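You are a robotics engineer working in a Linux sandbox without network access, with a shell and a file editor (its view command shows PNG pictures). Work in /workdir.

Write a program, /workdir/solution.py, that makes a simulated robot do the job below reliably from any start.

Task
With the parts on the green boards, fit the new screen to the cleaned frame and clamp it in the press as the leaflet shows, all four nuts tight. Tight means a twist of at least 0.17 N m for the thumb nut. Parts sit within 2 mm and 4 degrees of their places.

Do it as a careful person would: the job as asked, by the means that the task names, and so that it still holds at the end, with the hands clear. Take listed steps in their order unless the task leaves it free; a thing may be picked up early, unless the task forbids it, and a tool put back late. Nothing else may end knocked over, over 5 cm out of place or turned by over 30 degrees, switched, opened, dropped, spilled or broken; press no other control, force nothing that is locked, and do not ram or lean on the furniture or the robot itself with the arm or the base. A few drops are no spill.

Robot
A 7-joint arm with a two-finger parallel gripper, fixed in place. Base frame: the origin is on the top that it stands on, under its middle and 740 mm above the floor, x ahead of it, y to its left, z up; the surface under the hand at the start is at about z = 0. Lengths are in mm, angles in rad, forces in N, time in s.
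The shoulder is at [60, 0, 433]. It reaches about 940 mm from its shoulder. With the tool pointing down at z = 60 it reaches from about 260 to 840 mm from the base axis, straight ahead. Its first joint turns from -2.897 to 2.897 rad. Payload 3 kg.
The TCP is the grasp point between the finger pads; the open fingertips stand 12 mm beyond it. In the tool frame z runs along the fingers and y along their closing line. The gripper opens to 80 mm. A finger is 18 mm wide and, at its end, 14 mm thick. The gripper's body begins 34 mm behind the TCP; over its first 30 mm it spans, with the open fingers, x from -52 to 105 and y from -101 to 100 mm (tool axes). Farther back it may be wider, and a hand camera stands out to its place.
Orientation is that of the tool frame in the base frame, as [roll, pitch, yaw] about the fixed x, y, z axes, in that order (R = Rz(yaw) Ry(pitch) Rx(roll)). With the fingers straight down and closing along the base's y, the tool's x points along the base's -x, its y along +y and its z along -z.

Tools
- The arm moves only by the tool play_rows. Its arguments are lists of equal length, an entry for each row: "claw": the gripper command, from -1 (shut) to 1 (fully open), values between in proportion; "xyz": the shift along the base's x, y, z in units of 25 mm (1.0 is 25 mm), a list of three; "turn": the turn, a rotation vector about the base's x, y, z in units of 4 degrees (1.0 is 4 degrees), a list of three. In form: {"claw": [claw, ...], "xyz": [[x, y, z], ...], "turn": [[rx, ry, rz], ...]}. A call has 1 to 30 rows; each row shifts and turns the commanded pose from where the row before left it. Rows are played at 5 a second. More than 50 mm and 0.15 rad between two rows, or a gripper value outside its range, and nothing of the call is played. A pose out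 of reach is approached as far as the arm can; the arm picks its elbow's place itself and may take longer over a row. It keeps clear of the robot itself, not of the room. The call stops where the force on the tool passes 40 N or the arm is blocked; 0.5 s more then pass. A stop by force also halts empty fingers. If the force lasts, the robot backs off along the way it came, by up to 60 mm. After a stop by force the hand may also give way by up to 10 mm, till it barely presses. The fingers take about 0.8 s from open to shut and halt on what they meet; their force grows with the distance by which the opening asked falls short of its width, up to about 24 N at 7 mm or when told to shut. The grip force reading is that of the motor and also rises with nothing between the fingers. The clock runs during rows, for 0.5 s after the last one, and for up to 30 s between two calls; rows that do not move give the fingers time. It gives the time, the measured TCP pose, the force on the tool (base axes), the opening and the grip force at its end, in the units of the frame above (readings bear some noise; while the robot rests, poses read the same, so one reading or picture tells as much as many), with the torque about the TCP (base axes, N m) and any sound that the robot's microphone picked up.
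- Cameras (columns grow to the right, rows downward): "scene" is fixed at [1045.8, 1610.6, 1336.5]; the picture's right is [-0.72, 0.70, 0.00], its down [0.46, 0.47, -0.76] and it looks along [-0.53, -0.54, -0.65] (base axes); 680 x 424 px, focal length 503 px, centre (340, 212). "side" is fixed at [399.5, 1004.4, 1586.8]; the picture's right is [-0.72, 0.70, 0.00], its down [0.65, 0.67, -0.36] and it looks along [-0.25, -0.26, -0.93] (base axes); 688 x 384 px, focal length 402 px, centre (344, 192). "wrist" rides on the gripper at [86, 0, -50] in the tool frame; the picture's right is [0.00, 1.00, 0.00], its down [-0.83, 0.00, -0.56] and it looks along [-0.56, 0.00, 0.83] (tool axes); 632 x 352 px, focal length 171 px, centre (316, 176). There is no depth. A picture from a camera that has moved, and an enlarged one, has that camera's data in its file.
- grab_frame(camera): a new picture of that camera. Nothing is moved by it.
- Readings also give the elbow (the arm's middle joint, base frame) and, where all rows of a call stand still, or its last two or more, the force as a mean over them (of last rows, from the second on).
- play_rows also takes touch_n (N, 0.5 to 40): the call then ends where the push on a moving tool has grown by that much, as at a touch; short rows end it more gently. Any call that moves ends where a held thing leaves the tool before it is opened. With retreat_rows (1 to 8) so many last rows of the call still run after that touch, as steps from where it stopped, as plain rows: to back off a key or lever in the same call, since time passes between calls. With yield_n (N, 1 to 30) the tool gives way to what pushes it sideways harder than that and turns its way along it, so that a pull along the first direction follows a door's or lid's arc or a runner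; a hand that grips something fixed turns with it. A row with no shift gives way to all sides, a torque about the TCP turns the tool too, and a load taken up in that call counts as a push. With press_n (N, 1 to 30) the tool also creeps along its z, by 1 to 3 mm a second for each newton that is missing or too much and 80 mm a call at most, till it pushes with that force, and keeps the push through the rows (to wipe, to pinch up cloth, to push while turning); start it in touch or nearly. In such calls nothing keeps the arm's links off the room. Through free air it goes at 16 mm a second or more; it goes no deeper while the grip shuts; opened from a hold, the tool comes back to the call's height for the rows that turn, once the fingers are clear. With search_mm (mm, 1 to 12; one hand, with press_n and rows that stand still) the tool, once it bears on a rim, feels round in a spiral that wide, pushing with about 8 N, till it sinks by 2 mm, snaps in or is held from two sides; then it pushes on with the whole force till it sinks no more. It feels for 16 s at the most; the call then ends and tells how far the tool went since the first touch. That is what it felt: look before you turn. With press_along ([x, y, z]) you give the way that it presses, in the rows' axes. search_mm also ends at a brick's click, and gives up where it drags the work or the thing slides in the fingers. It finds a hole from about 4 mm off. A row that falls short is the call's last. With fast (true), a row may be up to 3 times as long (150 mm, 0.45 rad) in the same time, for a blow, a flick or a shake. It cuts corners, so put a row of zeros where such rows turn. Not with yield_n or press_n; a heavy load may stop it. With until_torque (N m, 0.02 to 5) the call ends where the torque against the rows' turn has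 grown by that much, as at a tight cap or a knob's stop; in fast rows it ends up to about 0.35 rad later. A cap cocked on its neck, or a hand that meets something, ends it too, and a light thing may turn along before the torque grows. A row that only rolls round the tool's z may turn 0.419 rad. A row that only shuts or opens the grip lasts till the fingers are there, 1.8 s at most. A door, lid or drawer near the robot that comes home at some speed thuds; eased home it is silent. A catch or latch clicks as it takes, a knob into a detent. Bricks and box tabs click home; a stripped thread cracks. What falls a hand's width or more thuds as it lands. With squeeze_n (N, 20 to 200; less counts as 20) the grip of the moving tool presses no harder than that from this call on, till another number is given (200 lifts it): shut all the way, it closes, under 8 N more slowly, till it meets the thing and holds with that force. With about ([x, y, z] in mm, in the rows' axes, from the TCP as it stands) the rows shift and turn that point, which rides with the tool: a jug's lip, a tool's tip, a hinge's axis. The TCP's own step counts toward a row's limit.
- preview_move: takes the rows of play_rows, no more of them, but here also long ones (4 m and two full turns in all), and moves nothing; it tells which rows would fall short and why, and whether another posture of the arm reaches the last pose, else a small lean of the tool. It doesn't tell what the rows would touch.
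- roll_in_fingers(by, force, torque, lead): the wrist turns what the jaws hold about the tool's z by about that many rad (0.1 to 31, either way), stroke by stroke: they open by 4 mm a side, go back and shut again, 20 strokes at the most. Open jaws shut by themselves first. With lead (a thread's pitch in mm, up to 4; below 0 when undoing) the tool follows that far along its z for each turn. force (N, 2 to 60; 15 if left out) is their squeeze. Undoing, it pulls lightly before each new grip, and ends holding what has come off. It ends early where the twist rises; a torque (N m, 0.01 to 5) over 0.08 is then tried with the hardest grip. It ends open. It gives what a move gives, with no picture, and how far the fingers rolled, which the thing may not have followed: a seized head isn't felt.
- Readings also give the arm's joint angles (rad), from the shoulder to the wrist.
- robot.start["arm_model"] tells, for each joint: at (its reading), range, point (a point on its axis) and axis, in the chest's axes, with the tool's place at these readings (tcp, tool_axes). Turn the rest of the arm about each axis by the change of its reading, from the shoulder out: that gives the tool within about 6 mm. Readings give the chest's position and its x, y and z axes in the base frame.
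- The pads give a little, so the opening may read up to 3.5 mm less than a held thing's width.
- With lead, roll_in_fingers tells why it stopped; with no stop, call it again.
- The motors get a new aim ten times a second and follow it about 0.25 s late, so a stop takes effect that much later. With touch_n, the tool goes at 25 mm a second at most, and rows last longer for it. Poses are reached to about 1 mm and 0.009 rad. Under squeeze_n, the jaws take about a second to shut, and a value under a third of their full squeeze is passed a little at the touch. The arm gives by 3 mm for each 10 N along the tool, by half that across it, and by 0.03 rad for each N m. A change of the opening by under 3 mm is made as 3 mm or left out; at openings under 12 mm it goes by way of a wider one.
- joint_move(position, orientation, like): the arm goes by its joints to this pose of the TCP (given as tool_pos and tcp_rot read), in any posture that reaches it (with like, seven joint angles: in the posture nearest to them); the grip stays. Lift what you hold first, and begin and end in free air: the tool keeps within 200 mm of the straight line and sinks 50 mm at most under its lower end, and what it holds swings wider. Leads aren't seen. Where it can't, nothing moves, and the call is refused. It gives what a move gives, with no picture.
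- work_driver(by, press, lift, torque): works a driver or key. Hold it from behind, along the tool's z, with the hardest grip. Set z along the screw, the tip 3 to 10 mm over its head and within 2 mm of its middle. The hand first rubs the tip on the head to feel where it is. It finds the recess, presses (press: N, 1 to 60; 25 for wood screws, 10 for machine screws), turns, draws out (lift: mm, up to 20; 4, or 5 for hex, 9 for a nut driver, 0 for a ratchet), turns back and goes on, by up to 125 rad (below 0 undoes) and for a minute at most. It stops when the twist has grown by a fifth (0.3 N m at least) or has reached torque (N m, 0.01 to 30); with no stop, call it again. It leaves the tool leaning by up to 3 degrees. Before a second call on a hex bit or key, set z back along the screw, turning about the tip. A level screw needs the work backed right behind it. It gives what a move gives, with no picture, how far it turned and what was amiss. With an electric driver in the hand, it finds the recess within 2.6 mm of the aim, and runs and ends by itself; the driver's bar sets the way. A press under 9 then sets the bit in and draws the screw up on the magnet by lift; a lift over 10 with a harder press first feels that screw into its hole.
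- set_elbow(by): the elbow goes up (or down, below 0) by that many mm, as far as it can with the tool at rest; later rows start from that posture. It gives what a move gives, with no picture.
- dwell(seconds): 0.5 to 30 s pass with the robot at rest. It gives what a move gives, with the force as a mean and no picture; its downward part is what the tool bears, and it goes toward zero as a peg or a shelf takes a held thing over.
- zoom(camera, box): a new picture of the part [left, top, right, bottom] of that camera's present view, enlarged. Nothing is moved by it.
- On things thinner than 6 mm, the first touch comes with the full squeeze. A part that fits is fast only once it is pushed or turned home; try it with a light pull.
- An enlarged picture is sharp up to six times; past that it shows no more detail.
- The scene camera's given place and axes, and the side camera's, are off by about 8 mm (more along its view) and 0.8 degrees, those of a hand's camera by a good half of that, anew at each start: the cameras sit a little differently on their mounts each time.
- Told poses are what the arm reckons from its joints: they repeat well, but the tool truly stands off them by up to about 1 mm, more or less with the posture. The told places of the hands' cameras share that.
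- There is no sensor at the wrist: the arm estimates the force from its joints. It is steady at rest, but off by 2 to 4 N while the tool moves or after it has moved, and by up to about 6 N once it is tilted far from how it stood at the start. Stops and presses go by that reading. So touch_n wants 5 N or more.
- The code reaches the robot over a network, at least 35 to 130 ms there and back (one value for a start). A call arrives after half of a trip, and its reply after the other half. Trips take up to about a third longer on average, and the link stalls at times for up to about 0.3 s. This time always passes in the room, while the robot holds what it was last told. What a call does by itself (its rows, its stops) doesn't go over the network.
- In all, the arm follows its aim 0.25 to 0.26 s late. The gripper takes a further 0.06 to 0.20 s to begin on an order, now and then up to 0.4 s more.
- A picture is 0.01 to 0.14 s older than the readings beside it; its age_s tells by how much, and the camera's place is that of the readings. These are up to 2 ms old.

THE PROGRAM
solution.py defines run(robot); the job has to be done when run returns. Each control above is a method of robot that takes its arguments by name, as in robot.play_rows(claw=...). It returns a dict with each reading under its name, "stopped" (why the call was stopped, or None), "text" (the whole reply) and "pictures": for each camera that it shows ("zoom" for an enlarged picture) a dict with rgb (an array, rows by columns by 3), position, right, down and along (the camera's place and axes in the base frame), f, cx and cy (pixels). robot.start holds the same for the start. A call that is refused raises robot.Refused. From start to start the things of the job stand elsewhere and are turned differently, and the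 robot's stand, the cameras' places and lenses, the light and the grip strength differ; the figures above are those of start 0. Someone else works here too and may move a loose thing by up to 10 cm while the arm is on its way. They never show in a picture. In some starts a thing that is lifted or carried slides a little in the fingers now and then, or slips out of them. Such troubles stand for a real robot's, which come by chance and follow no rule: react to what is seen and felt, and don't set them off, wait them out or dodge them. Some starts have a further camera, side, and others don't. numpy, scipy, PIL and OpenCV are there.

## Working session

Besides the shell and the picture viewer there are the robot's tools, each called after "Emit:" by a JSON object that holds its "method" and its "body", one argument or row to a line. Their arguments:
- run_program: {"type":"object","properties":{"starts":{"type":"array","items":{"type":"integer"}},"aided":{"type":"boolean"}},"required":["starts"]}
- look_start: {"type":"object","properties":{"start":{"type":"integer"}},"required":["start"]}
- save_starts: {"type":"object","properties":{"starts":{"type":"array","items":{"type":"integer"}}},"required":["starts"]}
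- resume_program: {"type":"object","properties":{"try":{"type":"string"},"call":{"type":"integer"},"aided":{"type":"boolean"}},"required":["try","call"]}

Start 0 reads:
t: 0.0
tool_pos: [507.5, 236.3, 291.6]
tcp_rot: [3.142, 0.0, 3.141]
ft_force: [0.0, 0.0, 0.0]
ft_torque: [0.0, 0.0, 0.0]
opening: 80.0
finger_force: 0.1
joint angles: [0.489, 0.086, -0.002, 2.363, 0.0, 0.695, 0.485]
elbow: [155.9, 51.1, 741.0]
chest position: [-0.0, -0.0, 433.1]
chest axes: [[1.0, 0.0002, 0.0], [-0.0002, 1.0, 0.0], [0.0, 0.0, 1.0]]
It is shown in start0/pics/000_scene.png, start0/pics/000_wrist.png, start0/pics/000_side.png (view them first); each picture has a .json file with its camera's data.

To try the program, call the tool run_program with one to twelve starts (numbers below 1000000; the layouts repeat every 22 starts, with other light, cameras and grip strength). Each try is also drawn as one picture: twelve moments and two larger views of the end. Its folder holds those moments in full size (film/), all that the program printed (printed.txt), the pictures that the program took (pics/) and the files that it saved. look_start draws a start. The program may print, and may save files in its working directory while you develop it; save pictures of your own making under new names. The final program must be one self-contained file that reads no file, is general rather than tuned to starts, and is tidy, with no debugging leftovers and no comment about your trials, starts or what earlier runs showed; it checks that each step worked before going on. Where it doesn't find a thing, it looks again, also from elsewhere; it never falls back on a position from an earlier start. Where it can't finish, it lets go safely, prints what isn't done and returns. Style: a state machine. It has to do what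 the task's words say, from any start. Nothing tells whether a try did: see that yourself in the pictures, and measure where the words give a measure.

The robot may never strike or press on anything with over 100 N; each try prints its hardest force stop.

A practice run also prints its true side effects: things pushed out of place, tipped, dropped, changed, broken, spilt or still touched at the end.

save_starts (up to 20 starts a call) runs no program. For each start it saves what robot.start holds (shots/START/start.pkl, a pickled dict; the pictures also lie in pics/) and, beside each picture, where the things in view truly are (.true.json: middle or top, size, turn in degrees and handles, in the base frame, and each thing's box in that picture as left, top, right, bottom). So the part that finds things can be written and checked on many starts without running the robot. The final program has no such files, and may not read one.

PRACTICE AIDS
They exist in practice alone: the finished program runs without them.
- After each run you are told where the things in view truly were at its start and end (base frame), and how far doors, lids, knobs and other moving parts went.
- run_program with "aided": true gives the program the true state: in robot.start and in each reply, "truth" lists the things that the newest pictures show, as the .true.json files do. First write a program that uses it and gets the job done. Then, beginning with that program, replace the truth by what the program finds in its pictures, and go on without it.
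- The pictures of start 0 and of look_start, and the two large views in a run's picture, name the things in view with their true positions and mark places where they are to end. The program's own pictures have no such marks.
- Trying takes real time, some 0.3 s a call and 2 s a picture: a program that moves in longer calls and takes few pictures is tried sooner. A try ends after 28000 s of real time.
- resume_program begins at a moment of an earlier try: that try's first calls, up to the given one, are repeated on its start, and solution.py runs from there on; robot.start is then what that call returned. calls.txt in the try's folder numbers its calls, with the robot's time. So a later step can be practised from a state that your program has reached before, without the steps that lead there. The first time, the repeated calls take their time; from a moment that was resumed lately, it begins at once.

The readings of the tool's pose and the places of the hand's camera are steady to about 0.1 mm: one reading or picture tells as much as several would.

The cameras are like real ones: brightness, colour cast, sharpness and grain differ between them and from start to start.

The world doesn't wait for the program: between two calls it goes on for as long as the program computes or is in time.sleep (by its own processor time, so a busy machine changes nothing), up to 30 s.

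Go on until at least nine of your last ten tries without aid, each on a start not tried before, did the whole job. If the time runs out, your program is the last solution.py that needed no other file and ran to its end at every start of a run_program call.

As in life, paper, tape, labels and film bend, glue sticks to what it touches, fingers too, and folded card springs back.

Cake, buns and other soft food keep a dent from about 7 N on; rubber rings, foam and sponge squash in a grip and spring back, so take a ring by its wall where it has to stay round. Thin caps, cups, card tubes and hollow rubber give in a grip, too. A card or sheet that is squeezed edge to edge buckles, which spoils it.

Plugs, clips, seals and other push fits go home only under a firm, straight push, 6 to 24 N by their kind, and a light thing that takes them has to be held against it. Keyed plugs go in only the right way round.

```bash
cd /workdir; ls -laR . | head -50; for f in start0/pics/*.json; do echo $f; cat $f; echo; done; nproc; free -g; python3 -c "import cv2, scipy, numpy; print(cv2.__version__, scipy.__version__, numpy.__version__)"
```

```text
.:
total 16
drwxr-xr-x  4 agent agent 4096 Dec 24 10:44 .
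drwxr-xr-x 22 root  root  4096 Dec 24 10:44 ..
drwxr-xr-x  2 agent agent 4096 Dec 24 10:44 pics
drwxr-xr-x  3 agent agent 4096 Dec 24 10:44 start0

./pics:
total 8
drwxr-xr-x 2 agent agent 4096 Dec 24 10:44 .
drwxr-xr-x 4 agent agent 4096 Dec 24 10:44 ..

./start0:
total 12
drwxr-xr-x 3 agent agent 4096 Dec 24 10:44 .
drwxr-xr-x 4 agent agent 4096 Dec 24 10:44 ..
drwxr-xr-x 2 agent agent 4096 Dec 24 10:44 pics

./start0/pics:
total 1248
drwxr-xr-x 2 agent agent   4096 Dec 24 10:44 .
drwxr-xr-x 3 agent agent   4096 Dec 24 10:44 ..
-rw-r--r-- 1 agent agent    198 Jan  1  1970 000_scene.json
-rw-r--r-- 1 agent agent 467450 Jan  1  1970 000_scene.png
-rw-r--r-- 1 agent agent    197 Jan  1  1970 000_side.json
-rw-r--r-- 1 agent agent 442822 Jan  1  1970 000_side.png
-rw-r--r-- 1 agent agent    188 Jan  1  1970 000_wrist.json
-rw-r--r-- 1 agent agent 336144 Jan  1  1970 000_wrist.png
start0/pics/000_scene.json
{"position": [1045.8, 1610.6, 1336.5], "right": [-0.7169, 0.6972, 0.0], "down": [0.4559, 0.4687, -0.7566], "along": [-0.5275, -0.5424, -0.6539], "f": 503.1, "cx": 340.0, "cy": 212.0, "age_s": 0.044}
start0/pics/000_side.json
{"position": [399.5, 1004.4, 1586.8], "right": [-0.7154, 0.6987, 0.0], "down": [0.6523, 0.6678, -0.3585], "along": [-0.2505, -0.2565, -0.9335], "f": 401.6, "cx": 344.0, "cy": 192.0, "age_s": 0.032}
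start0/pics/000_wrist.json
{"position": [422.2, 236.5, 342.4], "right": [-0.0014, 1.0, -0.0009], "down": [0.827, 0.0016, 0.5621], "along": [0.5621, 0.0, -0.827], "f": 171.1, "cx": 316.0, "cy": 176.0, "age_s": 0.028}
2
               total        used        free      shared  buff/cache   available
Mem:               3           0           3           0           0           3
Swap:              0           0           0
4.12.0 1.16.1 2.3.5
```

View /workdir/start0/pics/000_scene.png

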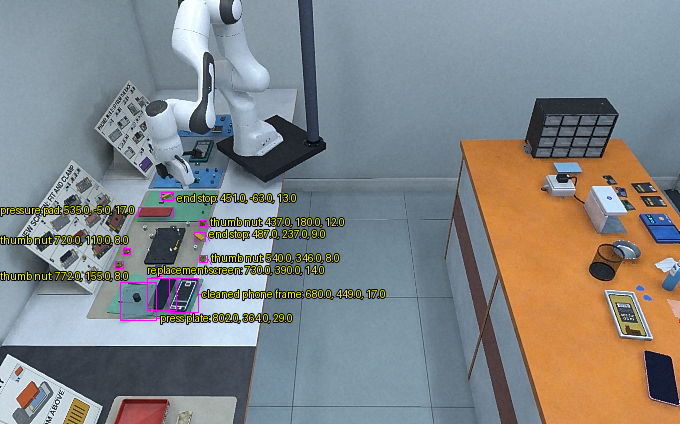

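View /workdir/start0/pics/000_wrist.png

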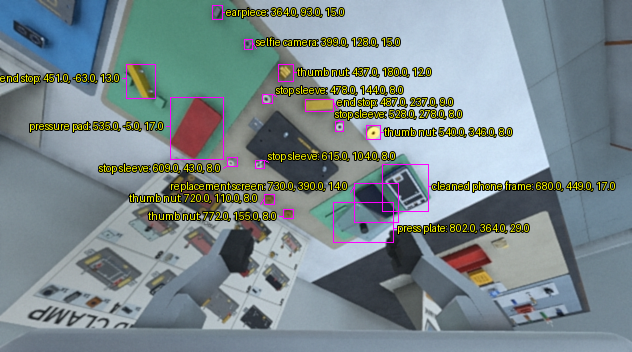

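View /workdir/start0/pics/000_side.png

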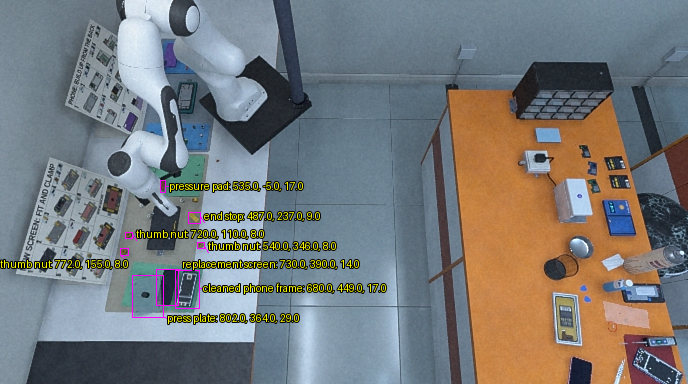

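Emit:
{"method": "save_starts", "body": {
  "starts": [0,1,2,3,4,5,6,7,8,9,10,11,12,13,14,15,16,17,18,19]
}}

```text
shots/0: start.pkl, pics/000_scene.true.json, pics/000_wrist.true.json, pics/000_side.true.json
shots/1: start.pkl, pics/000_scene.true.json, pics/000_wrist.true.json, pics/000_side.true.json
shots/2: start.pkl, pics/000_scene.true.json, pics/000_wrist.true.json, pics/000_side.true.json
shots/3: start.pkl, pics/000_scene.true.json, pics/000_wrist.true.json, pics/000_side.true.json
shots/4: start.pkl, pics/000_scene.true.json, pics/000_wrist.true.json, pics/000_side.true.json
shots/5: start.pkl, pics/000_scene.true.json, pics/000_wrist.true.json, pics/000_side.true.json
shots/6: start.pkl, pics/000_scene.true.json, pics/000_wrist.true.json, pics/000_side.true.json
shots/7: start.pkl, pics/000_scene.true.json, pics/000_wrist.true.json, pics/000_side.true.json
shots/8: start.pkl, pics/000_scene.true.json, pics/000_wrist.true.json, pics/000_side.true.json
shots/9: start.pkl, pics/000_scene.true.json, pics/000_wrist.true.json, pics/000_side.true.json
shots/10: start.pkl, pics/000_scene.true.json, pics/000_wrist.true.json, pics/000_side.true.json
shots/11: start.pkl, pics/000_scene.true.json, pics/000_wrist.true.json, pics/000_side.true.json
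shots/12: start.pkl, pics/000_scene.true.json, pics/000_wrist.true.json, pics/000_side.true.json
shots/13: start.pkl, pics/000_scene.true.json, pics/000_wrist.true.json, pics/000_side.true.json
shots/14: start.pkl, pics/000_scene.true.json, pics/000_wrist.true.json, pics/000_side.true.json
shots/15: start.pkl, pics/000_scene.true.json, pics/000_wrist.true.json, pics/000_side.true.json
shots/16: start.pkl, pics/000_scene.true.json, pics/000_wrist.true.json, pics/000_side.true.json
shots/17: start.pkl, pics/000_scene.true.json, pics/000_wrist.true.json, pics/000_side.true.json
shots/18: start.pkl, pics/000_scene.true.json, pics/000_wrist.true.json, pics/000_side.true.json
shots/19: start.pkl, pics/000_scene.true.json, pics/000_wrist.true.json, pics/000_side.true.json
```

```bash
cd /workdir; ls -R shots | head -40; cat shots/0/pics/*wrist*.true.json
```

```text
shots:
0
1
10
11
12
13
14
15
16
17
18
19
2
3
4
5
6
7
8
9

shots/0:
pics
start.pkl

shots/0/pics:
000_scene.json
000_scene.png
000_scene.true.json
000_side.json
000_side.png
000_side.true.json
000_wrist.json
000_wrist.png
000_wrist.true.json

shots/1:
pics
start.pkl
{"time_s": 0.0, "things": [{"name": "cleaned phone frame", "centre": [680.0, 449.0, 17.0], "size": [136.0, 60.0, 8.0], "yaw": -140.0, "tilt": 0, "foot_top_z": [13.0, 21.0], "box": [382, 164, 428, 211]}, {"name": "selfie camera", "centre": [399.0, 128.0, 15.0], "size": [9.0, 9.0, 4.0], "yaw": -135.0, "tilt": 0, "foot_top_z": [13.0, 18.0], "box": [244, 39, 252, 49]}, {"name": "earpiece", "centre": [364.0, 93.0, 15.0], "size": [7.0, 13.0, 4.0], "yaw": -135.0, "tilt": 0, "foot_top_z": [13.0, 17.0], "box": [212, 5, 222, 19]}, {"name": "replacement screen", "centre": [730.0, 390.0, 14.0], "size": [133.0, 57.0, 2.0], "yaw": -140.0, "tilt": 1, "foot_top_z": [13.0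, 16.0], "box": [354, 183, 398, 222]}, {"name": "pressure pad", "centre": [535.0, -5.0, 17.0], "size": [126.0, 52.0, 7.0], "yaw": -45.0, "tilt": 0, "foot_top_z": [13.0, 20.0], "box": [170, 97, 223, 159]}, {"name": "press plate", "centre": [802.0, 364.0, 29.0], "size": [138.0, 104.0, 31.0], "yaw": -122.0, "tilt": 1, "foot_top_z": [13.0, 46.0], "box": [333, 202, 393, 242]}, {"name": "end stop", "centre": [487.0, 237.0, 9.0], "size": [16.0, 50.0, 17.0], "yaw": -176.0, "tilt": 0, "foot_top_z": [0.0, 17.0], "box": [305, 99, 333, 111]}, {"name": "end stop", "centre": [451.0, -63.0, 13.0], "size": [16.0, 50.0, 17.0], "yaw": 85.0, "tilt": 90, "foot_top_z": [5.0, 21.0], "box": [126, 64, 155, 98]}, {"name": "stop sleeve", "centre": [528.0, 278.0, 8.0], "size": [14.0, 14.0, 16.0], "yaw": -15.0, "tilt": 0, "foot_top_z": [0.0, 16.0], "box": [335, 121, 343, 131]}, {"name": "stop sleeve", "centre": [609.0, 43.0, 8.0], "size": [14.0, 14.0, 16.0], "yaw": 64.0, "tilt": 0, "foot_top_z": [0.0, 16.0], "box": [227, 157, 237, 166]}, {"name": "stop sleeve", "centre": [478.0, 144.0, 8.0], "size": [14.0, 14.0, 16.0], "yaw": -2.0, "tilt": 0, "foot_top_z": [0.0, 16.0], "box": [262, 94, 272, 103]}, {"name": "stop sleeve", "centre": [615.0, 104.0, 8.0], "size": [14.0, 14.0, 16.0], "yaw": -170.0, "tilt": 0, "foot_top_z": [0.0, 16.0], "box": [255, 160, 264, 168]}, {"name": "thumb nut", "centre": [720.0, 110.0, 8.0], "size": [25.0, 25.0, 15.0], "yaw": -21.0, "tilt": 0, "foot_top_z": [0.0, 15.0], "box": [264, 194, 274, 204]}, {"name": "thumb nut", "centre": [772.0, 155.0, 8.0], "size": [25.0, 25.0, 15.0], "yaw": -173.0, "tilt": 0, "foot_top_z": [0.0, 15.0], "box": [283, 209, 293, 218]}, {"name": "thumb nut", "centre": [540.0, 346.0, 8.0], "size": [25.0, 25.0, 15.0], "yaw": -110.0, "tilt": 0, "foot_top_z":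 [0.0, 15.0], "box": [366, 125, 380, 139]}, {"name": "thumb nut", "centre": [437.0, 180.0, 12.0], "size": [25.0, 25.0, 15.0], "yaw": -47.0, "tilt": 90, "foot_top_z": [-5.0, 28.0], "box": [278, 64, 293, 81]}]}
```

```bash
cd /workdir; python3 -c "
import pickle, json
s=pickle.load(open('shots/0/start.pkl','rb'))
for k,v in s.items():
    if k!='pictures': print(k, v)
for k,v in s['pictures'].items(): print(k, {a:(b.shape if hasattr(b,'shape') else b) for a,b in v.items()})
for i in range(20):
    s=pickle.load(open(f'shots/{i}/start.pkl','rb'))
    print('-----',i, s['tool_pos'], s['tcp_rot'], list(s['pictures']), [round(p['f'],1) for p in s['pictures'].values()])
    seen={}
    for c in ['scene','wrist','side']:
        try: t=json.load(open(f'shots/{i}/pics/000_{c}.true.json'))
        except: continue
        for th in t['things']:
            seen[(th['name'],tuple(th['centre']))]=th
    for k in sorted(seen):
        th=seen[k]; print('  ',th['name'],th['centre'],th['size'],th['yaw'],th['tilt'],th['foot_top_z'], {a:b for a,b in th.items() if a not in ('name','centre','size','yaw','tilt','foot_top_z','box')})
" | head -150
```

```text
stopped None
text t: 0.0
tool_pos: [507.5, 236.3, 291.6]
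tcp_rot: [3.142, 0.0, 3.141]
ft_force: [0.0, 0.0, 0.0]
ft_torque: [0.0, 0.0, 0.0]
opening: 80.0
finger_force: 0.1
joint angles: [0.489, 0.086, -0.002, 2.363, 0.0, 0.695, 0.485]
elbow: [155.9, 51.1, 741.0]
chest position: [-0.0, -0.0, 433.1]
chest axes: [[1.0, 0.0002, 0.0], [-0.0002, 1.0, 0.0], [0.0, 0.0, 1.0]]
t 0.0
tool_pos [507.5, 236.3, 291.6]
tcp_rot [3.142, 0.0, 3.141]
ft_force [0.0, 0.0, 0.0]
ft_torque [0.0, 0.0, 0.0]
opening 80.0
finger_force 0.1
joint angles [0.489, 0.086, -0.002, 2.363, 0.0, 0.695, 0.485]
elbow [155.9, 51.1, 741.0]
chest position [-0.0, -0.0, 433.1]
chest axes [[1.0, 0.0002, 0.0], [-0.0002, 1.0, 0.0], [0.0, 0.0, 1.0]]
arm_model {'at': [0.48799, 0.08465, -0.00227, 2.36265, 0.00017, 0.69412, 0.48503], 'range': [[-2.86234, 2.86234], [-1.72788, 1.72788], [-2.86234, 2.86234], [0.10472, 3.03687], [-2.86234, 2.86234], [-0.57596, 3.12414], [-3.64774, 2.07694]], 'point': [[60.0, 0.0, 0.0], [60.0, 0.0, 0.0], [83.6, 12.5, 314.9], [156.3, 50.9, 307.9], [429.7, 195.2, 65.6], [429.7, 195.2, 65.6], [507.5, 236.2, -41.4]], 'axis': [[0.0, 0.0, 1.0], [-0.4689, 0.8833, 0.0], [0.0747, 0.0397, 0.9964], [-0.4668, 0.8843, -0.0002], [0.5659, 0.2986, -0.7685], [-0.4667, 0.8844, 0.0], [0.0001, 0.0, -1.0]], 'slides': [False, False, False, False, False, False, False], 'tcp': [507.5, 236.2, -141.4], 'tool_axes': [[-1.0, -0.0006, -0.0001], [-0.0006, 1.0, 0.0], [0.0001, 0.0, -1.0]]}
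scene {'position': (3,), 'right': (3,), 'down': (3,), 'along': (3,), 'f': 503.1, 'cx': 340.0, 'cy': 212.0, 'age_s': 0.044, 'rgb': (424, 680, 3)}
wrist {'position': (3,), 'right': (3,), 'down': (3,), 'along': (3,), 'f': 171.1, 'cx': 316.0, 'cy': 176.0, 'age_s': 0.028, 'rgb': (352, 632, 3)}
side {'position': (3,), 'right': (3,), 'down': (3,), 'along': (3,), 'f': 401.6, 'cx': 344.0, 'cy': 192.0, 'age_s': 0.032, 'rgb': (384, 688, 3)}
----- 0 [507.5, 236.3, 291.6] [3.142, 0.0, 3.141] ['scene', 'wrist', 'side'] [503.1, 171.1, 401.6]
   cleaned phone frame [680.0, 449.0, 17.0] [136.0, 60.0, 8.0] -140.0 0 [13.0, 21.0] {}
   earpiece [364.0, 93.0, 15.0] [7.0, 13.0, 4.0] -135.0 0 [13.0, 17.0] {}
   end stop [451.0, -63.0, 13.0] [16.0, 50.0, 17.0] 85.0 90 [5.0, 21.0] {}
   end stop [487.0, 237.0, 9.0] [16.0, 50.0, 17.0] -176.0 0 [0.0, 17.0] {}
   press plate [802.0, 364.0, 29.0] [138.0, 104.0, 31.0] -122.0 1 [13.0, 46.0] {}
   pressure pad [535.0, -5.0, 17.0] [126.0, 52.0, 7.0] -45.0 0 [13.0, 20.0] {}
   replacement screen [730.0, 390.0, 14.0] [133.0, 57.0, 2.0] -140.0 1 [13.0, 16.0] {}
   selfie camera [399.0, 128.0, 15.0] [9.0, 9.0, 4.0] -135.0 0 [13.0, 18.0] {}
   stop sleeve [478.0, 144.0, 8.0] [14.0, 14.0, 16.0] -2.0 0 [0.0, 16.0] {}
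   stop sleeve [528.0, 278.0, 8.0] [14.0, 14.0, 16.0] -15.0 0 [0.0, 16.0] {}
   stop sleeve [609.0, 43.0, 8.0] [14.0, 14.0, 16.0] 64.0 0 [0.0, 16.0] {}
   stop sleeve [615.0, 104.0, 8.0] [14.0, 14.0, 16.0] -170.0 0 [0.0, 16.0] {}
   thumb nut [437.0, 180.0, 12.0] [25.0, 25.0, 15.0] -47.0 90 [-5.0, 28.0] {}
   thumb nut [540.0, 346.0, 8.0] [25.0, 25.0, 15.0] -110.0 0 [0.0, 15.0] {}
   thumb nut [720.0, 110.0, 8.0] [25.0, 25.0, 15.0] -21.0 0 [0.0, 15.0] {}
   thumb nut [772.0, 155.0, 8.0] [25.0, 25.0, 15.0] -173.0 0 [0.0, 15.0] {}
----- 1 [390.3, 396.8, 262.8] [-3.141, 0.0, 3.14] ['scene', 'wrist', 'side'] [483.2, 171.1, 398.7]
   cleaned phone frame [625.0, 561.0, 17.0] [136.0, 60.0, 8.0] -126.0 0 [13.0, 21.0] {}
   earpiece [389.0, 196.0, 15.0] [7.0, 13.0, 4.0] -133.0 0 [13.0, 17.0] {}
   end stop [451.0, 69.0, 14.0] [16.0, 50.0, 17.0] -26.0 0 [5.0, 22.0] {}
   end stop [486.0, 464.0, 9.0] [16.0, 50.0, 17.0] -66.0 0 [0.0, 17.0] {}
   fingerprint reader [481.0, 34.0, 7.0] [11.0, 12.0, 4.0] 109.0 0 [5.0, 9.0] {}
   press plate [719.0, 394.0, 28.0] [138.0, 104.0, 31.0] 68.0 0 [12.0, 44.0] {}
   pressure pad [563.0, 104.0, 17.0] [126.0, 52.0, 7.0] -43.0 0 [13.0, 20.0] {}
   replacement screen [688.0, 514.0, 14.0] [133.0, 57.0, 2.0] -126.0 0 [13.0, 15.0] {}
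   stop sleeve [386.0, 351.0, 8.0] [14.0, 14.0, 16.0] -46.0 0 [0.0, 16.0] {}
   stop sleeve [442.0, 268.0, 13.0] [14.0, 14.0, 16.0] 81.0 0 [5.0, 21.0] {}
   stop sleeve [493.0, 410.0, 8.0] [14.0, 14.0, 16.0] -82.0 0 [0.0, 16.0] {}
   stop sleeve [589.0, -9.0, 8.0] [14.0, 14.0, 16.0] 79.0 0 [0.0, 16.0] {}
   thumb nut [274.0, 225.0, 8.0] [25.0, 25.0, 15.0] 77.0 0 [0.0, 15.0] {}
   thumb nut [554.0, 358.0, 8.0] [25.0, 25.0, 15.0] 75.0 0 [0.0, 15.0] {}
   thumb nut [658.0, -74.0, 8.0] [25.0, 25.0, 15.0] 157.0 0 [0.0, 15.0] {}
   thumb nut [685.0, 183.0, 8.0] [25.0, 25.0, 15.0] 19.0 0 [0.0, 15.0] {}
----- 2 [313.1, 370.0, 325.2] [-3.142, 0.0, -3.142] ['scene', 'wrist', 'side'] [503.2, 171.1, 430.2]
   cleaned phone frame [215.0, 680.0, 17.0] [136.0, 60.0, 8.0] -93.0 0 [13.0, 21.0] {}
   earpiece [190.0, 166.0, 15.0] [7.0, 13.0, 4.0] -90.0 0 [13.0, 17.0] {}
   end stop [312.0, 127.0, 14.0] [16.0, 50.0, 17.0] 79.0 0 [5.0, 22.0] {}
   end stop [374.0, 429.0, 9.0] [16.0, 50.0, 17.0] 52.0 0 [0.0, 17.0] {}
   fingerprint reader [331.0, 22.0, 7.0] [11.0, 12.0, 4.0] 2.0 0 [5.0, 9.0] {}
   press plate [347.0, 728.0, 30.0] [138.0, 104.0, 31.0] -53.0 1 [13.0, 46.0] {}
   pressure pad [380.0, 220.0, 17.0] [126.0, 52.0, 7.0] 0.0 0 [13.0, 20.0] {}
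   replacement screen [293.0, 676.0, 15.0] [133.0, 57.0, 2.0] -93.0 1 [13.0, 17.0] {}
   selfie camera [190.0, 216.0, 15.0] [9.0, 9.0, 4.0] -90.0 0 [13.0, 18.0] {}
   stop sleeve [199.0, 310.0, 8.0] [14.0, 14.0, 16.0] 19.0 0 [0.0, 16.0] {}
   stop sleeve [207.0, 79.0, 13.0] [14.0, 14.0, 16.0] 64.0 0 [5.0, 21.0] {}
   stop sleeve [403.0, 362.0, 8.0] [14.0, 14.0, 16.0] -135.0 0 [0.0, 16.0] {}
   stop sleeve [418.0, 316.0, 8.0] [14.0, 14.0, 16.0] -116.0 0 [0.0, 16.0] {}
   thumb nut [182.0, 366.0, 8.0] [25.0, 25.0, 15.0] 55.0 0 [0.0, 15.0] {}
   thumb nut [405.0, 541.0, 8.0] [25.0, 25.0, 15.0] -21.0 0 [0.0, 15.0] {}
   thumb nut [521.0, 126.0, 8.0] [25.0, 25.0, 15.0] -90.0 0 [0.0, 15.0] {}
----- 3 [508.9, 233.4, 297.6] [-3.141, 0.0, 3.142] ['scene', 'wrist', 'side'] [412.4, 171.1, 412.0]
   board cover plate [340.0, 107.0, 14.0] [41.0, 39.0, 2.0] -90.0 0 [13.0, 15.0] {}
   camera glass [415.0, 85.0, 15.0] [33.0, 18.0, 4.0] -90.0 0 [13.0, 17.0] {}
   cleaned phone frame [111.0, 723.0, 17.0] [136.0, 60.0, 8.0] -76.0 0 [13.0, 21.0] {}
   end stop [315.0, 202.0, 14.0] [16.0, 50.0, 17.0] 25.0 0 [5.0, 22.0] {}
   end stop [402.0, 208.0, 14.0] [16.0, 50.0, 17.0] 35.0 0 [5.0, 22.0] {}
   leaflet [579.0, 525.0, 133.0] [420.0, 193.0, 265.0] -90.0 0 [0.0, 265.0] {}
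   press plate [261.0, 795.0, 29.0] [138.0, 104.0, 31.0] -126.0 1 [13.0, 46.0] {}
   pressure pad [382.0, 325.0, 17.0] [126.0, 52.0, 7.0] 0.0 0 [13.0, 20.0] {}
   replacement screen [187.0, 742.0, 14.0] [133.0, 57.0, 2.0] -76.0 1 [13.0, 16.0] {}
   stop sleeve [398.0, 542.0, 8.0] [14.0, 14.0, 16.0] -91.0 0 [0.0, 16.0] {}
   stop sleeve [447.0, 617.0, 8.0] [14.0, 14.0, 16.0] 159.0 0 [0.0, 16.0] {}
   thumb nut [140.0, 533.0, 8.0] [25.0, 25.0, 15.0] -88.0 0 [0.0, 15.0] {}
   thumb nut [379.0, 406.0, 8.0] [25.0, 25.0, 15.0] -129.0 0 [0.0, 15.0] {}
   thumb nut [411.0, 463.0, 8.0] [25.0, 25.0, 15.0] 109.0 0 [0.0, 15.0] {}
   thumb nut [555.0, 264.0, 8.0] [25.0, 25.0, 15.0] -153.0 0 [0.0, 15.0] {}
   wide green parts board [310.0, 273.0, 7.0] [190.0, 280.0, 14.0] -90.0 0 [0.0, 14.0] {}
----- 4 [444.8, -193.5, 326.6] [-3.141, 0.0, -3.141] ['scene', 'wrist', 'side'] [400.2, 171.1, 422.2]
   camera glass [283.0, -233.0, 15.0] [33.0, 18.0, 4.0] -135.0 0 [13.0, 17.0] {}
   cleaned phone frame [625.0, 434.0, 17.0] [136.0, 60.0, 8.0] -149.0 0 [13.0, 21.0] {}
   end stop [398.0, -124.0, 14.0] [16.0, 50.0, 17.0] 115.0 0 [5.0, 22.0] {}
   end stop [559.0, 50.0, 9.0] [16.0, 50.0, 17.0] 98.0 0 [0.0, 17.0] {}
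   fingerprint reader [453.0, 26.0, 2.0] [11.0, 12.0, 4.0] -97.0 0 [0.0, 4.0] {}
   press plate [776.0, 362.0, 23.0] [138.0, 104.0, 31.0] 113.0 9 [0.0, 46.0] {}
   pressure pad [429.0, -40.0, 17.0] [126.0, 52.0, 7.0] -45.0 0 [13.0, 20.0] {}
   replacement screen [666.0, 368.0, 21.0] [133.0, 57.0, 2.0] -148.0 9 [10.0, 33.0] {}
   selfie camera [293.0, 93.0, 15.0] [9.0, 9.0, 4.0] -135.0 0 [13.0, 18.0] {}
   stop sleeve [320.0, 82.0, 13.0] [14.0, 14.0, 16.0] 133.0 0 [5.0, 21.0] {}
   stop sleeve [355.0, 134.0, 8.0] [14.0, 14.0, 16.0] 118.0 0 [0.0, 16.0] {}
   stop sleeve [397.0, 235.0, 8.0] [14.0, 14.0, 16.0] -90.0 0 [0.0, 16.0] {}
   thumb nut [254.0, 192.0, 8.0] [25.0, 25.0, 15.0] 168.0 0 [0.0, 15.0] {}
   thumb nut [391.0, 67.0, 10.0] [25.0, 25.0, 15.0] 69.0 43 [-6.0, 27.0] {}
   thumb nut [510.0, -8.0, 8.0] [25.0, 25.0, 15.0] 11.0 0 [0.0, 15.0] {}
   thumb nut [647.0, 137.0, 8.0] [25.0, 25.0, 15.0] 129.0 0 [0.0, 15.0] {}
----- 5 [202.8, 387.3, 260.6] [-3.141, 0.0, 3.142] ['scene', 'wrist', 'side'] [390.0, 171.1, 493.6]
   cleaned phone frame [628.0, 414.0, 17.0] [136.0, 60.0, 8.0] -147.0 0 [13.0, 21.0] {}
   earpiece [258.0, 57.0, 15.0] [7.0, 13.0, 4.0] -135.0 0 [13.0, 17.0] {}
   end stop [364.0, 153.0, 9.0] [16.0, 50.0, 17.0] 46.0 0 [0.0, 17.0] {}
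   end stop [400.0, -107.0, 14.0] [16.0, 50.0, 17.0] 50.0 3 [5.0, 24.0] {}
   press plate [707.0, 312.0, 30.0] [138.0, 104.0, 31.0] -172.0 1 [13.0, 47.0] {}
   pressure pad [429.0, -40.0, 17.0] [126.0, 52.0, 7.0] -45.0 0 [13.0, 20.0] {}
   replacement screen [670.0, 348.0, 14.0] [133.0, 57.0, 2.0] -147.0 1 [13.0, 16.0] {}
   stop sleeve [303.0, -36.0, 13.0] [14.0, 14.0, 16.0] -152.0 0 [5.0, 21.0] {}
   stop sleeve [361.0, -54.0, 13.0] [14.0, 14.0, 16.0] 92.0 0 [5.0, 21.0] {}
   stop sleeve [504.0, 40.0, 8.0] [14.0, 14.0, 16.0] 105.0 0 [0.0, 16.0] {}
   thumb nut [201.0, -17.0, 13.0] [25.0, 25.0, 15.0] 42.0 0 [5.0, 20.0] {}
   thumb nut [214.0, 284.0, 8.0] [25.0, 25.0, 15.0] 83.0 0 [0.0, 15.0] {}
   thumb nut [281.0, 199.0, 8.0] [25.0, 25.0, 15.0] -43.0 0 [0.0, 15.0] {}
   thumb nut [348.0, 255.0, 8.0] [25.0, 25.0, 15.0] 90.0 0 [0.0, 15.0] {}
----- 6 [339.3, 429.9, 326.6] [3.14, -0.002, 3.142] ['scene', 'wrist', 'side'] [389.6, 171.1, 354.5]
   cleaned phone frame [657.0, 547.0, 17.0] [136.0, 60.0, 8.0] -133.0 0 [13.0, 21.0] {}
   end stop [530.0, -74.0, 9.0] [16.0, 50.0, 17.0] -161.0 0 [0.0, 17.0] {}
   end stop [649.0, 142.0, 9.0] [16.0, 50.0, 17.0] -95.0 0 [0.0, 17.0] {}
   fingerprint reader [354.0, 234.0, 2.0] [11.0, 12.0, 4.0] -148.0 0 [0.0, 4.0] {}
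   press plate [756.0, 465.0, 30.0] [138.0, 104.0, 31.0] 49.0 1 [13.0, 46.0] {}
   pressure pad [535.0, 66.0, 17.0] [126.0, 52.0, 7.0] -45.0 0 [13.0, 20.0] {}
   replacement screen [714.0, 494.0, 14.0] [133.0, 57.0, 2.0] -133.0 1 [13.0, 16.0] {}
   stop sleeve [283.0, 97.0, 7.0] [14.0, 14.0, 16.0] -49.0 90 [-3.0, 16.0] {}
   stop sleeve [433.0, 353.0, 8.0] [14.0, 14.0, 16.0] 45.0 0 [0.0, 16.0] {}
   stop sleeve [435.0, 252.0, 8.0] [14.0, 14.0, 16.0] 144.0 0 [0.0, 16.0] {}
   stop sleeve [602.0, 84.0, 8.0] [14.0, 14.0, 16.0] -29.0 0 [0.0, 16.0] {}
   thumb nut [285.0, 245.0, 8.0] [25.0, 25.0, 15.0] -146.0 0 [0.0, 15.0] {}
   thumb nut [363.0, 304.0, 8.0] [25.0, 25.0, 15.0] 14.0 0 [0.0, 15.0] {}
   thumb nut [462.0, 278.0, 8.0] [25.0, 25.0, 15.0] -44.0 0 [0.0, 15.0] {}
   thumb nut [544.0, 364.0, 8.0] [25.0, 25.0, 15.0] 13.0 0 [0.0, 15.0] {}
----- 7 [424.3, 286.0, 352.3] [3.142, 0.0, -3.14] ['scene', 'wrist', 'side'] [441.8, 171.1, 396.9]
   cleaned phone frame [663.0, 550.0, 17.0] [136.0, 60.0, 8.0] -138.0 0 [13.0, 21.0] {}
   earpiece [329.0, 199.0, 15.0] [7.0, 13.0, 4.0] -135.0 0 [13.0, 17.0] {}
   end stop [516.0, 175.0, 8.0] [16.0, 50.0, 17.0] -144.0 90 [0.0, 16.0] {}
   end stop [555.0, -83.0, 9.0] [16.0, 50.0, 17.0] 142.0 0 [0.0, 17.0] {}
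   press plate [691.0, 382.0, 29.0] [138.0, 104.0, 31.0] -174.0 2 [12.0, 46.0] {}
   pressure pad [500.0, 101.0, 17.0] [126.0, 52.0, 7.0] -45.0 0 [13.0, 20.0] {}Traceback (most recent call last):
  File "<string>", line 17, in <module>
    th=seen[k]; print('  ',th['name'],th['centre'],th['size'],th['yaw'],th['tilt'],th['foot_top_z'], {a:b for a,b in th.items() if a not in ('name','centre','size','yaw','tilt','foot_top_z','box')})
                ~~~~~^^^^^^^^^^^^^^^^^^^^^^^^^^^^^^^^^^^^^^^^^^^^^^^^^^^^^^^^^^^^^^^^^^^^^^^^^^^^^^^^^^^^^^^^^^^^^^^^^^^^^^^^^^^^^^^^^^^^^^^^^^^^^^^^^^^^^^^^^^^^^^^^^^^^^^^^^^^^^^^^^^^^^^^^^^^^^^^^^
BrokenPipeError: [Errno 32] Broken pipe
```

```bash
cd /workdir; cat > solution.py <<'EOF'
import numpy as np
def run(robot):
    print(robot.start['text'])
    r = robot.zoom(camera='scene', box=[10,150,130,300])
    print(r['text'])
    r = robot.zoom(camera='side', box=[15,150,135,295])
    r = robot.zoom(camera='side', box=[100,140,220,330])
    r = robot.zoom(camera='scene', box=[100,180,230,330])
    r = robot.zoom(camera='wrist', box=[220,60,440,250])
    r = robot.zoom(camera='wrist', box=[100,30,260,180])
    r = robot.zoom(camera='wrist', box=[50,160,290,330])
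    print(r.keys())
EOF
```

```text
(no output)
```

Emit:
{"method": "run_program", "body": {
  "starts": [0],
  "aided": true
}}

```text
start 0: the program ran to its end; ended at 1 s after 7 calls; force stops 0; side effects: none; picture: runs/002_start0/film.png
truly, at the start (base frame, mm): cleaned phone frame middle [680.0, 449.0, 17.0], turned -140.0 degrees; selfie camera middle [399.0, 128.0, 15.0], turned -135.0 degrees; earpiece middle [364.0, 93.0, 15.0], turned -135.0 degrees; replacement screen middle [730.0, 390.0, 14.0], turned -140.0 degrees; pressure pad middle [535.0, -5.0, 17.0], turned -45.0 degrees; press plate middle [802.0, 364.0, 29.0], turned -122.0 degrees; end stop middle [487.0, 237.0, 9.0], turned -176.0 degrees; end stop middle [451.0, -63.0, 13.0], turned 85.0 degrees; stop sleeve middle [528.0, 278.0, 8.0], turned -15.0 degrees; stop sleeve middle [609.0, 43.0, 8.0], turned 64.0 degrees; stop sleeve middle [478.0, 144.0, 8.0], turned -2.0 degrees; stop sleeve middle [615.0, 104.0, 8.0], turned -170.0 degrees; thumb nut middle [720.0, 110.0, 8.0], turned -21.0 degrees; thumb nut middle [772.0, 155.0, 8.0], turned -173.0 degrees; thumb nut middle [540.0, 346.0, 8.0], turned -110.0 degrees; thumb nut middle [437.0, 180.0, 12.0], turned -47.0 degrees
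truly, at the end (base frame, mm): cleaned phone frame middle [680.0, 449.0, 17.0], turned -140.0 degrees; selfie camera middle [399.0, 128.0, 15.0], turned -135.0 degrees; earpiece middle [364.0, 93.0, 15.0], turned -135.0 degrees; replacement screen middle [730.0, 390.0, 14.0], turned -140.0 degrees; pressure pad middle [535.0, -5.0, 17.0], turned -45.0 degrees; press plate middle [802.0, 364.0, 29.0], turned -122.0 degrees; end stop middle [487.0, 237.0, 9.0], turned -176.0 degrees; end stop middle [451.0, -63.0, 13.0], turned 85.0 degrees; stop sleeve middle [528.0, 278.0, 8.0], turned -15.0 degrees; stop sleeve middle [609.0, 43.0, 8.0], turned 64.0 degrees; stop sleeve middle [478.0, 144.0, 8.0], turned -2.0 degrees; stop sleeve middle [615.0, 104.0, 8.0], turned -170.0 degrees; thumb nut middle [720.0, 110.0, 8.0], turned -21.0 degrees; thumb nut middle [772.0, 155.0, 8.0], turned -173.0 degrees; thumb nut middle [540.0, 346.0, 8.0], turned -110.0 degrees; thumb nut middle [437.0, 180.0, 12.0], turned -47.0 degrees
t: 0.0
tool_pos: [507.5, 236.3, 291.6]
tcp_rot: [3.142, 0.0, 3.141]
ft_force: [0.0, 0.0, 0.0]
ft_torque: [0.0, 0.0, 0.0]
opening: 80.0
finger_force: 0.1
joint angles: [0.489, 0.086, -0.002, 2.363, 0.0, 0.695, 0.485]
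elbow: [155.9, 51.1, 741.0]
chest position: [-0.0, -0.0, 433.1]
chest axes: [[1.0, 0.0002, 0.0], [-0.0002, 1.0, 0.0], [0.0, 0.0, 1.0]]
2.83 times; it has an f, cx and cy of its own
dict_keys(['stopped', 'text', '2.07 times; it has an f, cx and cy of its own', 'truth', 'pictures'])
```

```bash
cd /workdir; ls -R runs; cat runs/002_start0/calls.txt; python3 -c "
from PIL import Image; import glob
for f in sorted(glob.glob('runs/002_start0/pics/*.png')): print(f, Image.open(f).size)"
```

```text
runs:
002_start0

runs/002_start0:
calls.txt
film
film.png
pics
printed.txt
solution.py

runs/002_start0/film:
00_0s.png
01_0s.png
02_0s.png
03_0s.png
04_0s.png
05_0s.png
06_1s.png
07_1s.png
08_1s.png
09_1s.png
10_1s.png
11_1s.png

runs/002_start0/pics:
000_scene.json
000_scene.png
000_side.json
000_side.png
000_wrist.json
000_wrist.png
001_zoom.json
001_zoom.png
002_zoom.json
002_zoom.png
003_zoom.json
003_zoom.png
004_zoom.json
004_zoom.png
005_zoom.json
005_zoom.png
006_zoom.json
006_zoom.png
007_zoom.json
007_zoom.png
1 0.1 s zoom
2 0.2 s zoom
3 0.4 s zoom
4 0.5 s zoom
5 0.7 s zoom
6 0.8 s zoom
7 1.0 s zoom
runs/002_start0/pics/000_scene.png (680, 424)
runs/002_start0/pics/000_side.png (688, 384)
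runs/002_start0/pics/000_wrist.png (632, 352)
runs/002_start0/pics/001_zoom.png (680, 424)
runs/002_start0/pics/002_zoom.png (688, 384)
runs/002_start0/pics/003_zoom.png (688, 384)
runs/002_start0/pics/004_zoom.png (680, 424)
runs/002_start0/pics/005_zoom.png (632, 352)
runs/002_start0/pics/006_zoom.png (632, 352)
runs/002_start0/pics/007_zoom.png (632, 352)
```

View /workdir/runs/002_start0/film.png

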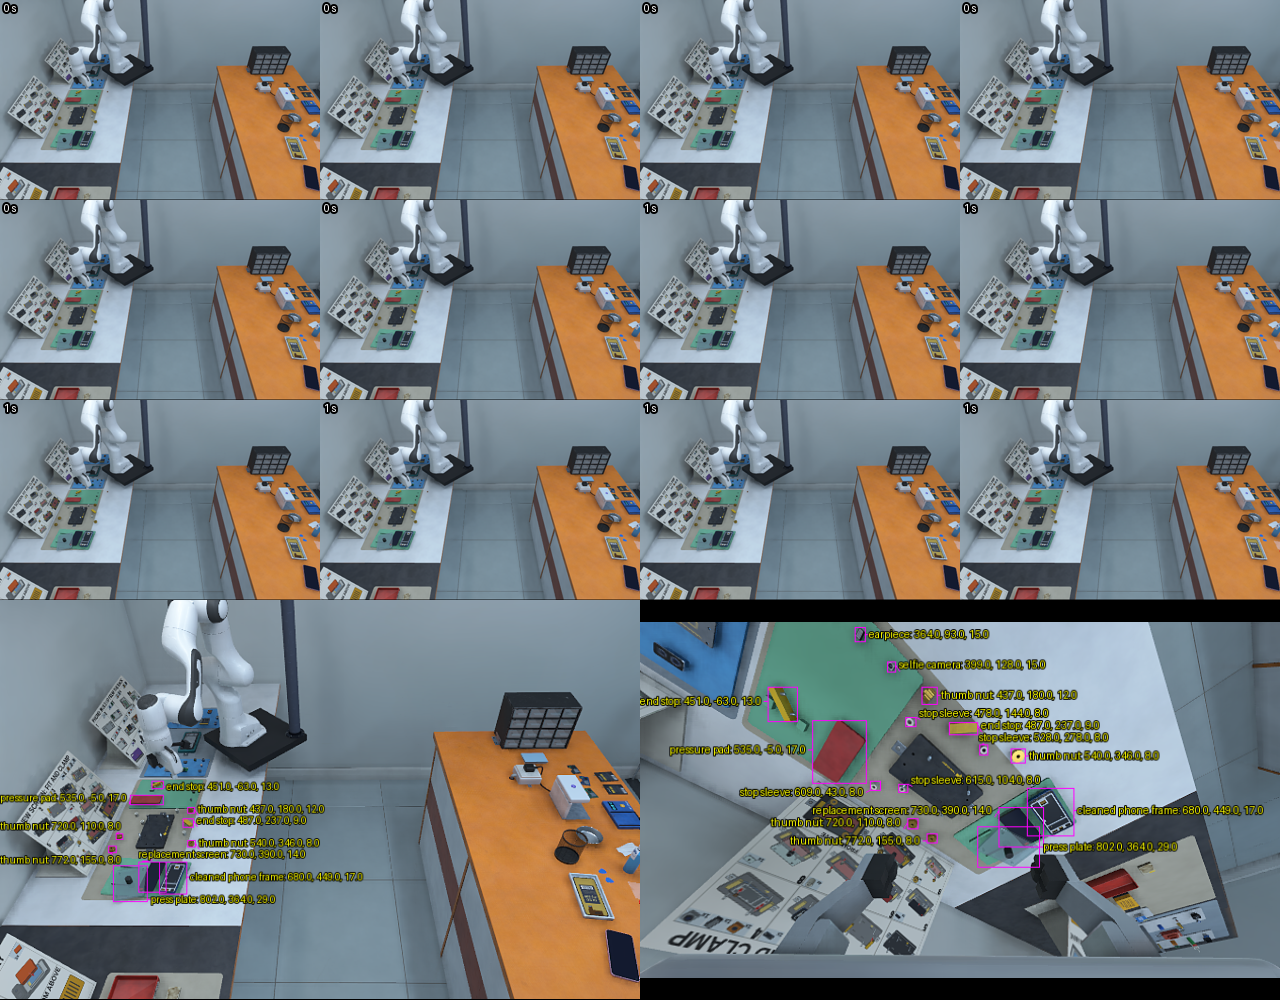

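```bash
cd /workdir; mkdir -p v; cat > mont.py <<'EOF'
import sys
from PIL import Image, ImageDraw
def mont(files, out, cols=2, scale=1.0, label=True):
    ims=[Image.open(f).convert('RGB') if isinstance(f,str) else Image.fromarray(f) for f in files]
    if scale!=1: ims=[i.resize((int(i.width*scale),int(i.height*scale)),Image.LANCZOS) for i in ims]
    w=max(i.width for i in ims); h=max(i.height for i in ims)
    rows=(len(ims)+cols-1)//cols
    M=Image.new('RGB',(w*cols,h*rows))
    for k,i in enumerate(ims):
        if label:
            d=ImageDraw.Draw(i); t=files[k].split('/')[-1] if isinstance(files[k],str) else str(k)
            d.rectangle([0,0,6*len(t)+4,12],fill=(0,0,0)); d.text((2,0),t,fill=(255,255,0))
        M.paste(i,((k%cols)*w,(k//cols)*h))
    M.save(out)
if __name__=='__main__':
    mont(sys.argv[4:], sys.argv[1], int(sys.argv[2]), float(sys.argv[3]))
EOF
python3 mont.py v/a.png 2 1 runs/002_start0/pics/00[1-7]_zoom.png; cat runs/002_start0/pics/005_zoom.json
```

```text
{"position": [422.3, 236.4, 342.5], "right": [-0.0012, 1.0, -0.0008], "down": [0.827, 0.0014, 0.5622], "along": [0.5622, 0.0, -0.827], "f": 317.0, "cx": 290.1, "cy": 214.9, "age_s": 0.052}
```

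View /workdir/v/a.png

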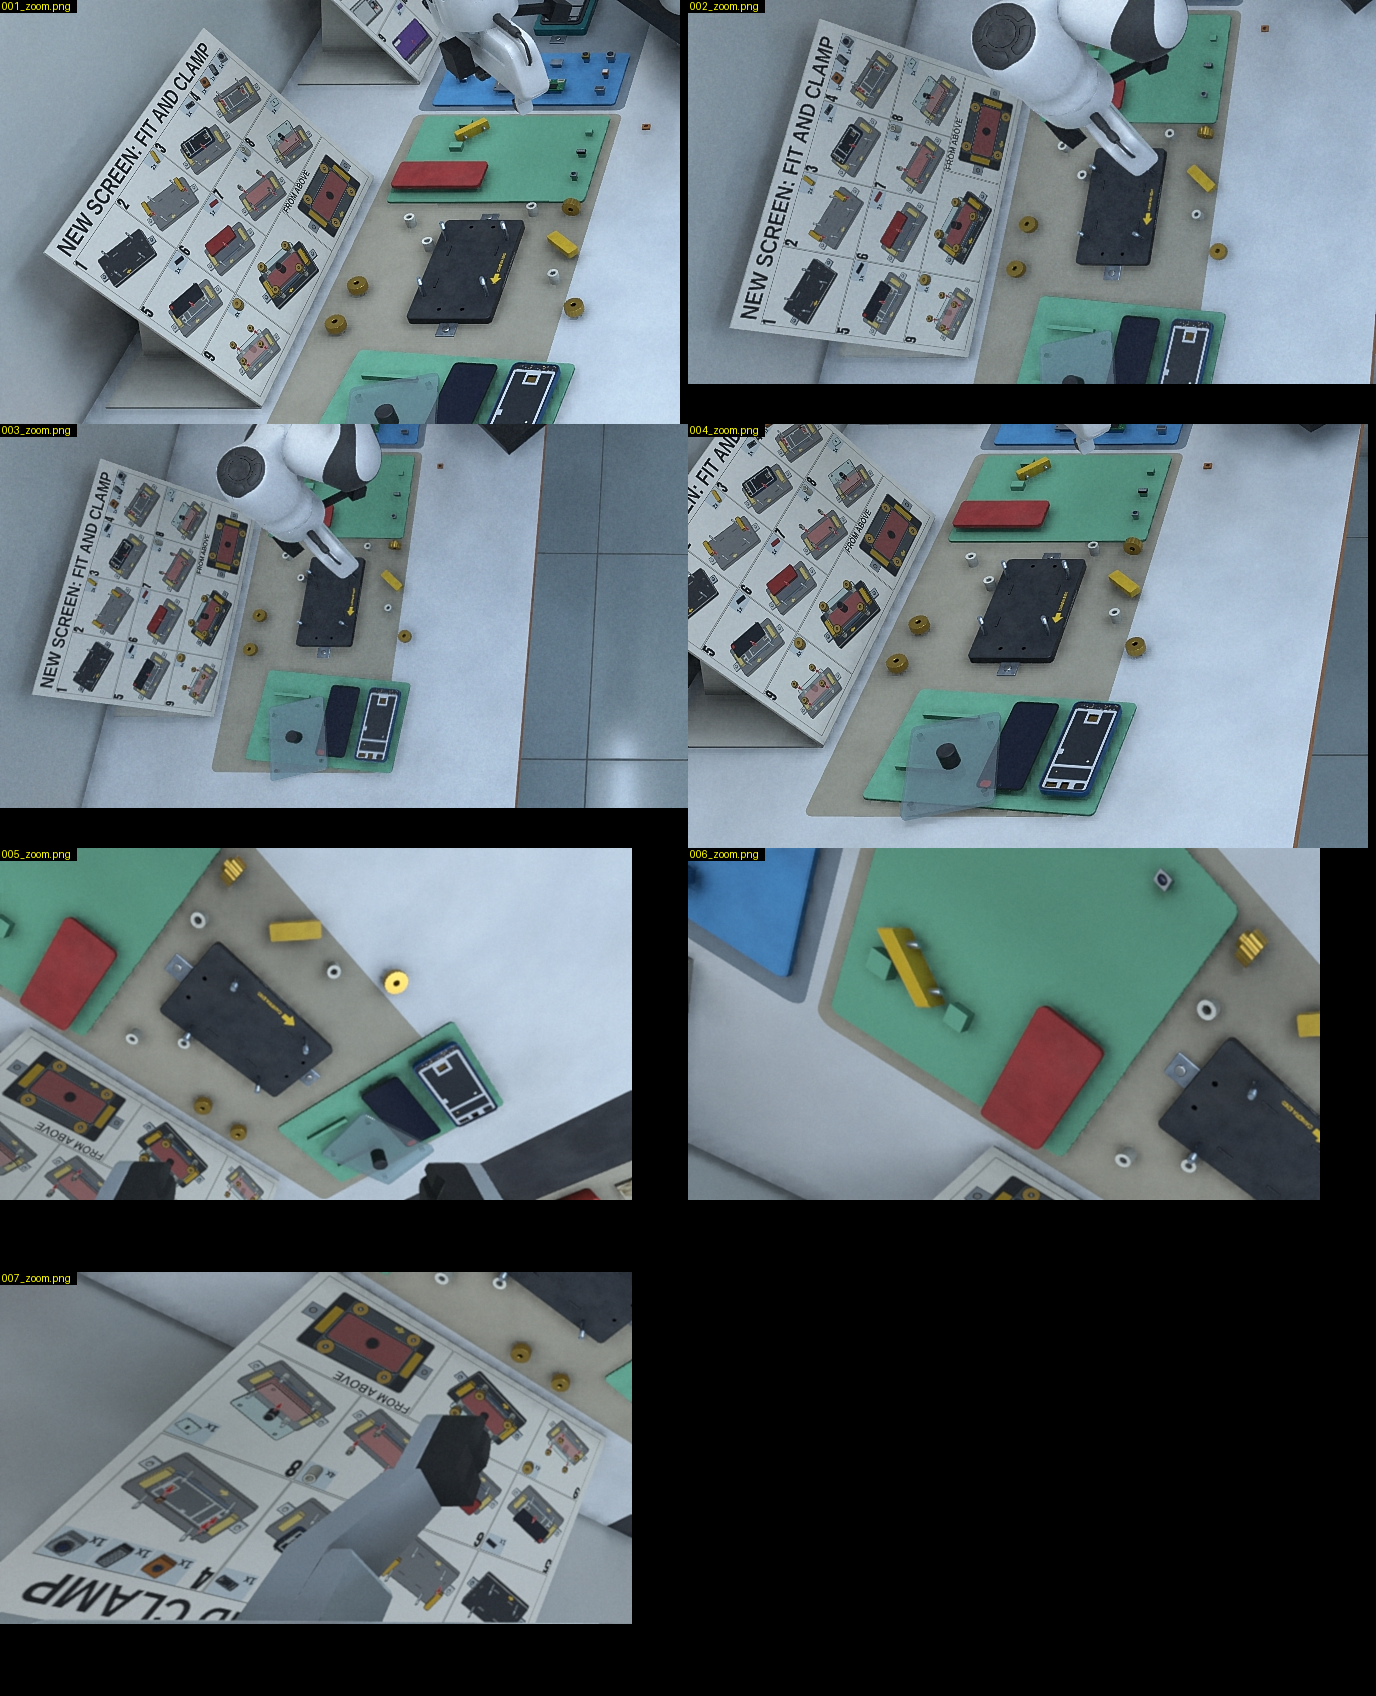

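```bash
cd /workdir; cat > solution.py <<'EOF'
import numpy as np
from scipy.spatial.transform import Rotation as Rot
def RR(r): return Rot.from_euler('xyz', r['tcp_rot']).as_matrix()
def down(yaw):
    return Rot.from_euler('z', yaw, degrees=True).as_matrix() @ np.diag([-1.,1,-1])
class A:
    def __init__(s, robot):
        s.r=robot; s.last=robot.start; s.claw=1
    def go(s,p,R):
        p0=np.array(s.last['tool_pos']); R0=RR(s.last)
        d=np.array(p)-p0; w=Rot.from_matrix(R@R0.T).as_rotvec()
        n=int(max(np.ceil(np.linalg.norm(d)/35),np.ceil(np.linalg.norm(w)/0.12),1))
        while n>0:
            k=min(n,30)
            s.last=s.r.play_rows(claw=[s.claw]*k, xyz=[list(d/n/25)]*k, turn=[list(np.degrees(w)/n/4)]*k)
            d=d*(n-k)/n; w=w*(n-k)/n; n-=k
        print(s.last['text'], list(s.last.get('pictures',{})))
def run(robot):
    a=A(robot)
    R=down(-45)@Rot.from_euler('y',0,degrees=True).as_matrix()
    a.go([640,130,330],R)
    robot.grab_frame(camera='wrist')
    for x in (150,260,370):
        for y in (120,180,240):
            robot.zoom(camera='wrist', box=[x,y,x+126,y+70])
    R=down(-135)
    a.go([640,130,330],R)
    robot.grab_frame(camera='wrist')
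EOF
```

```text
(no output)
```

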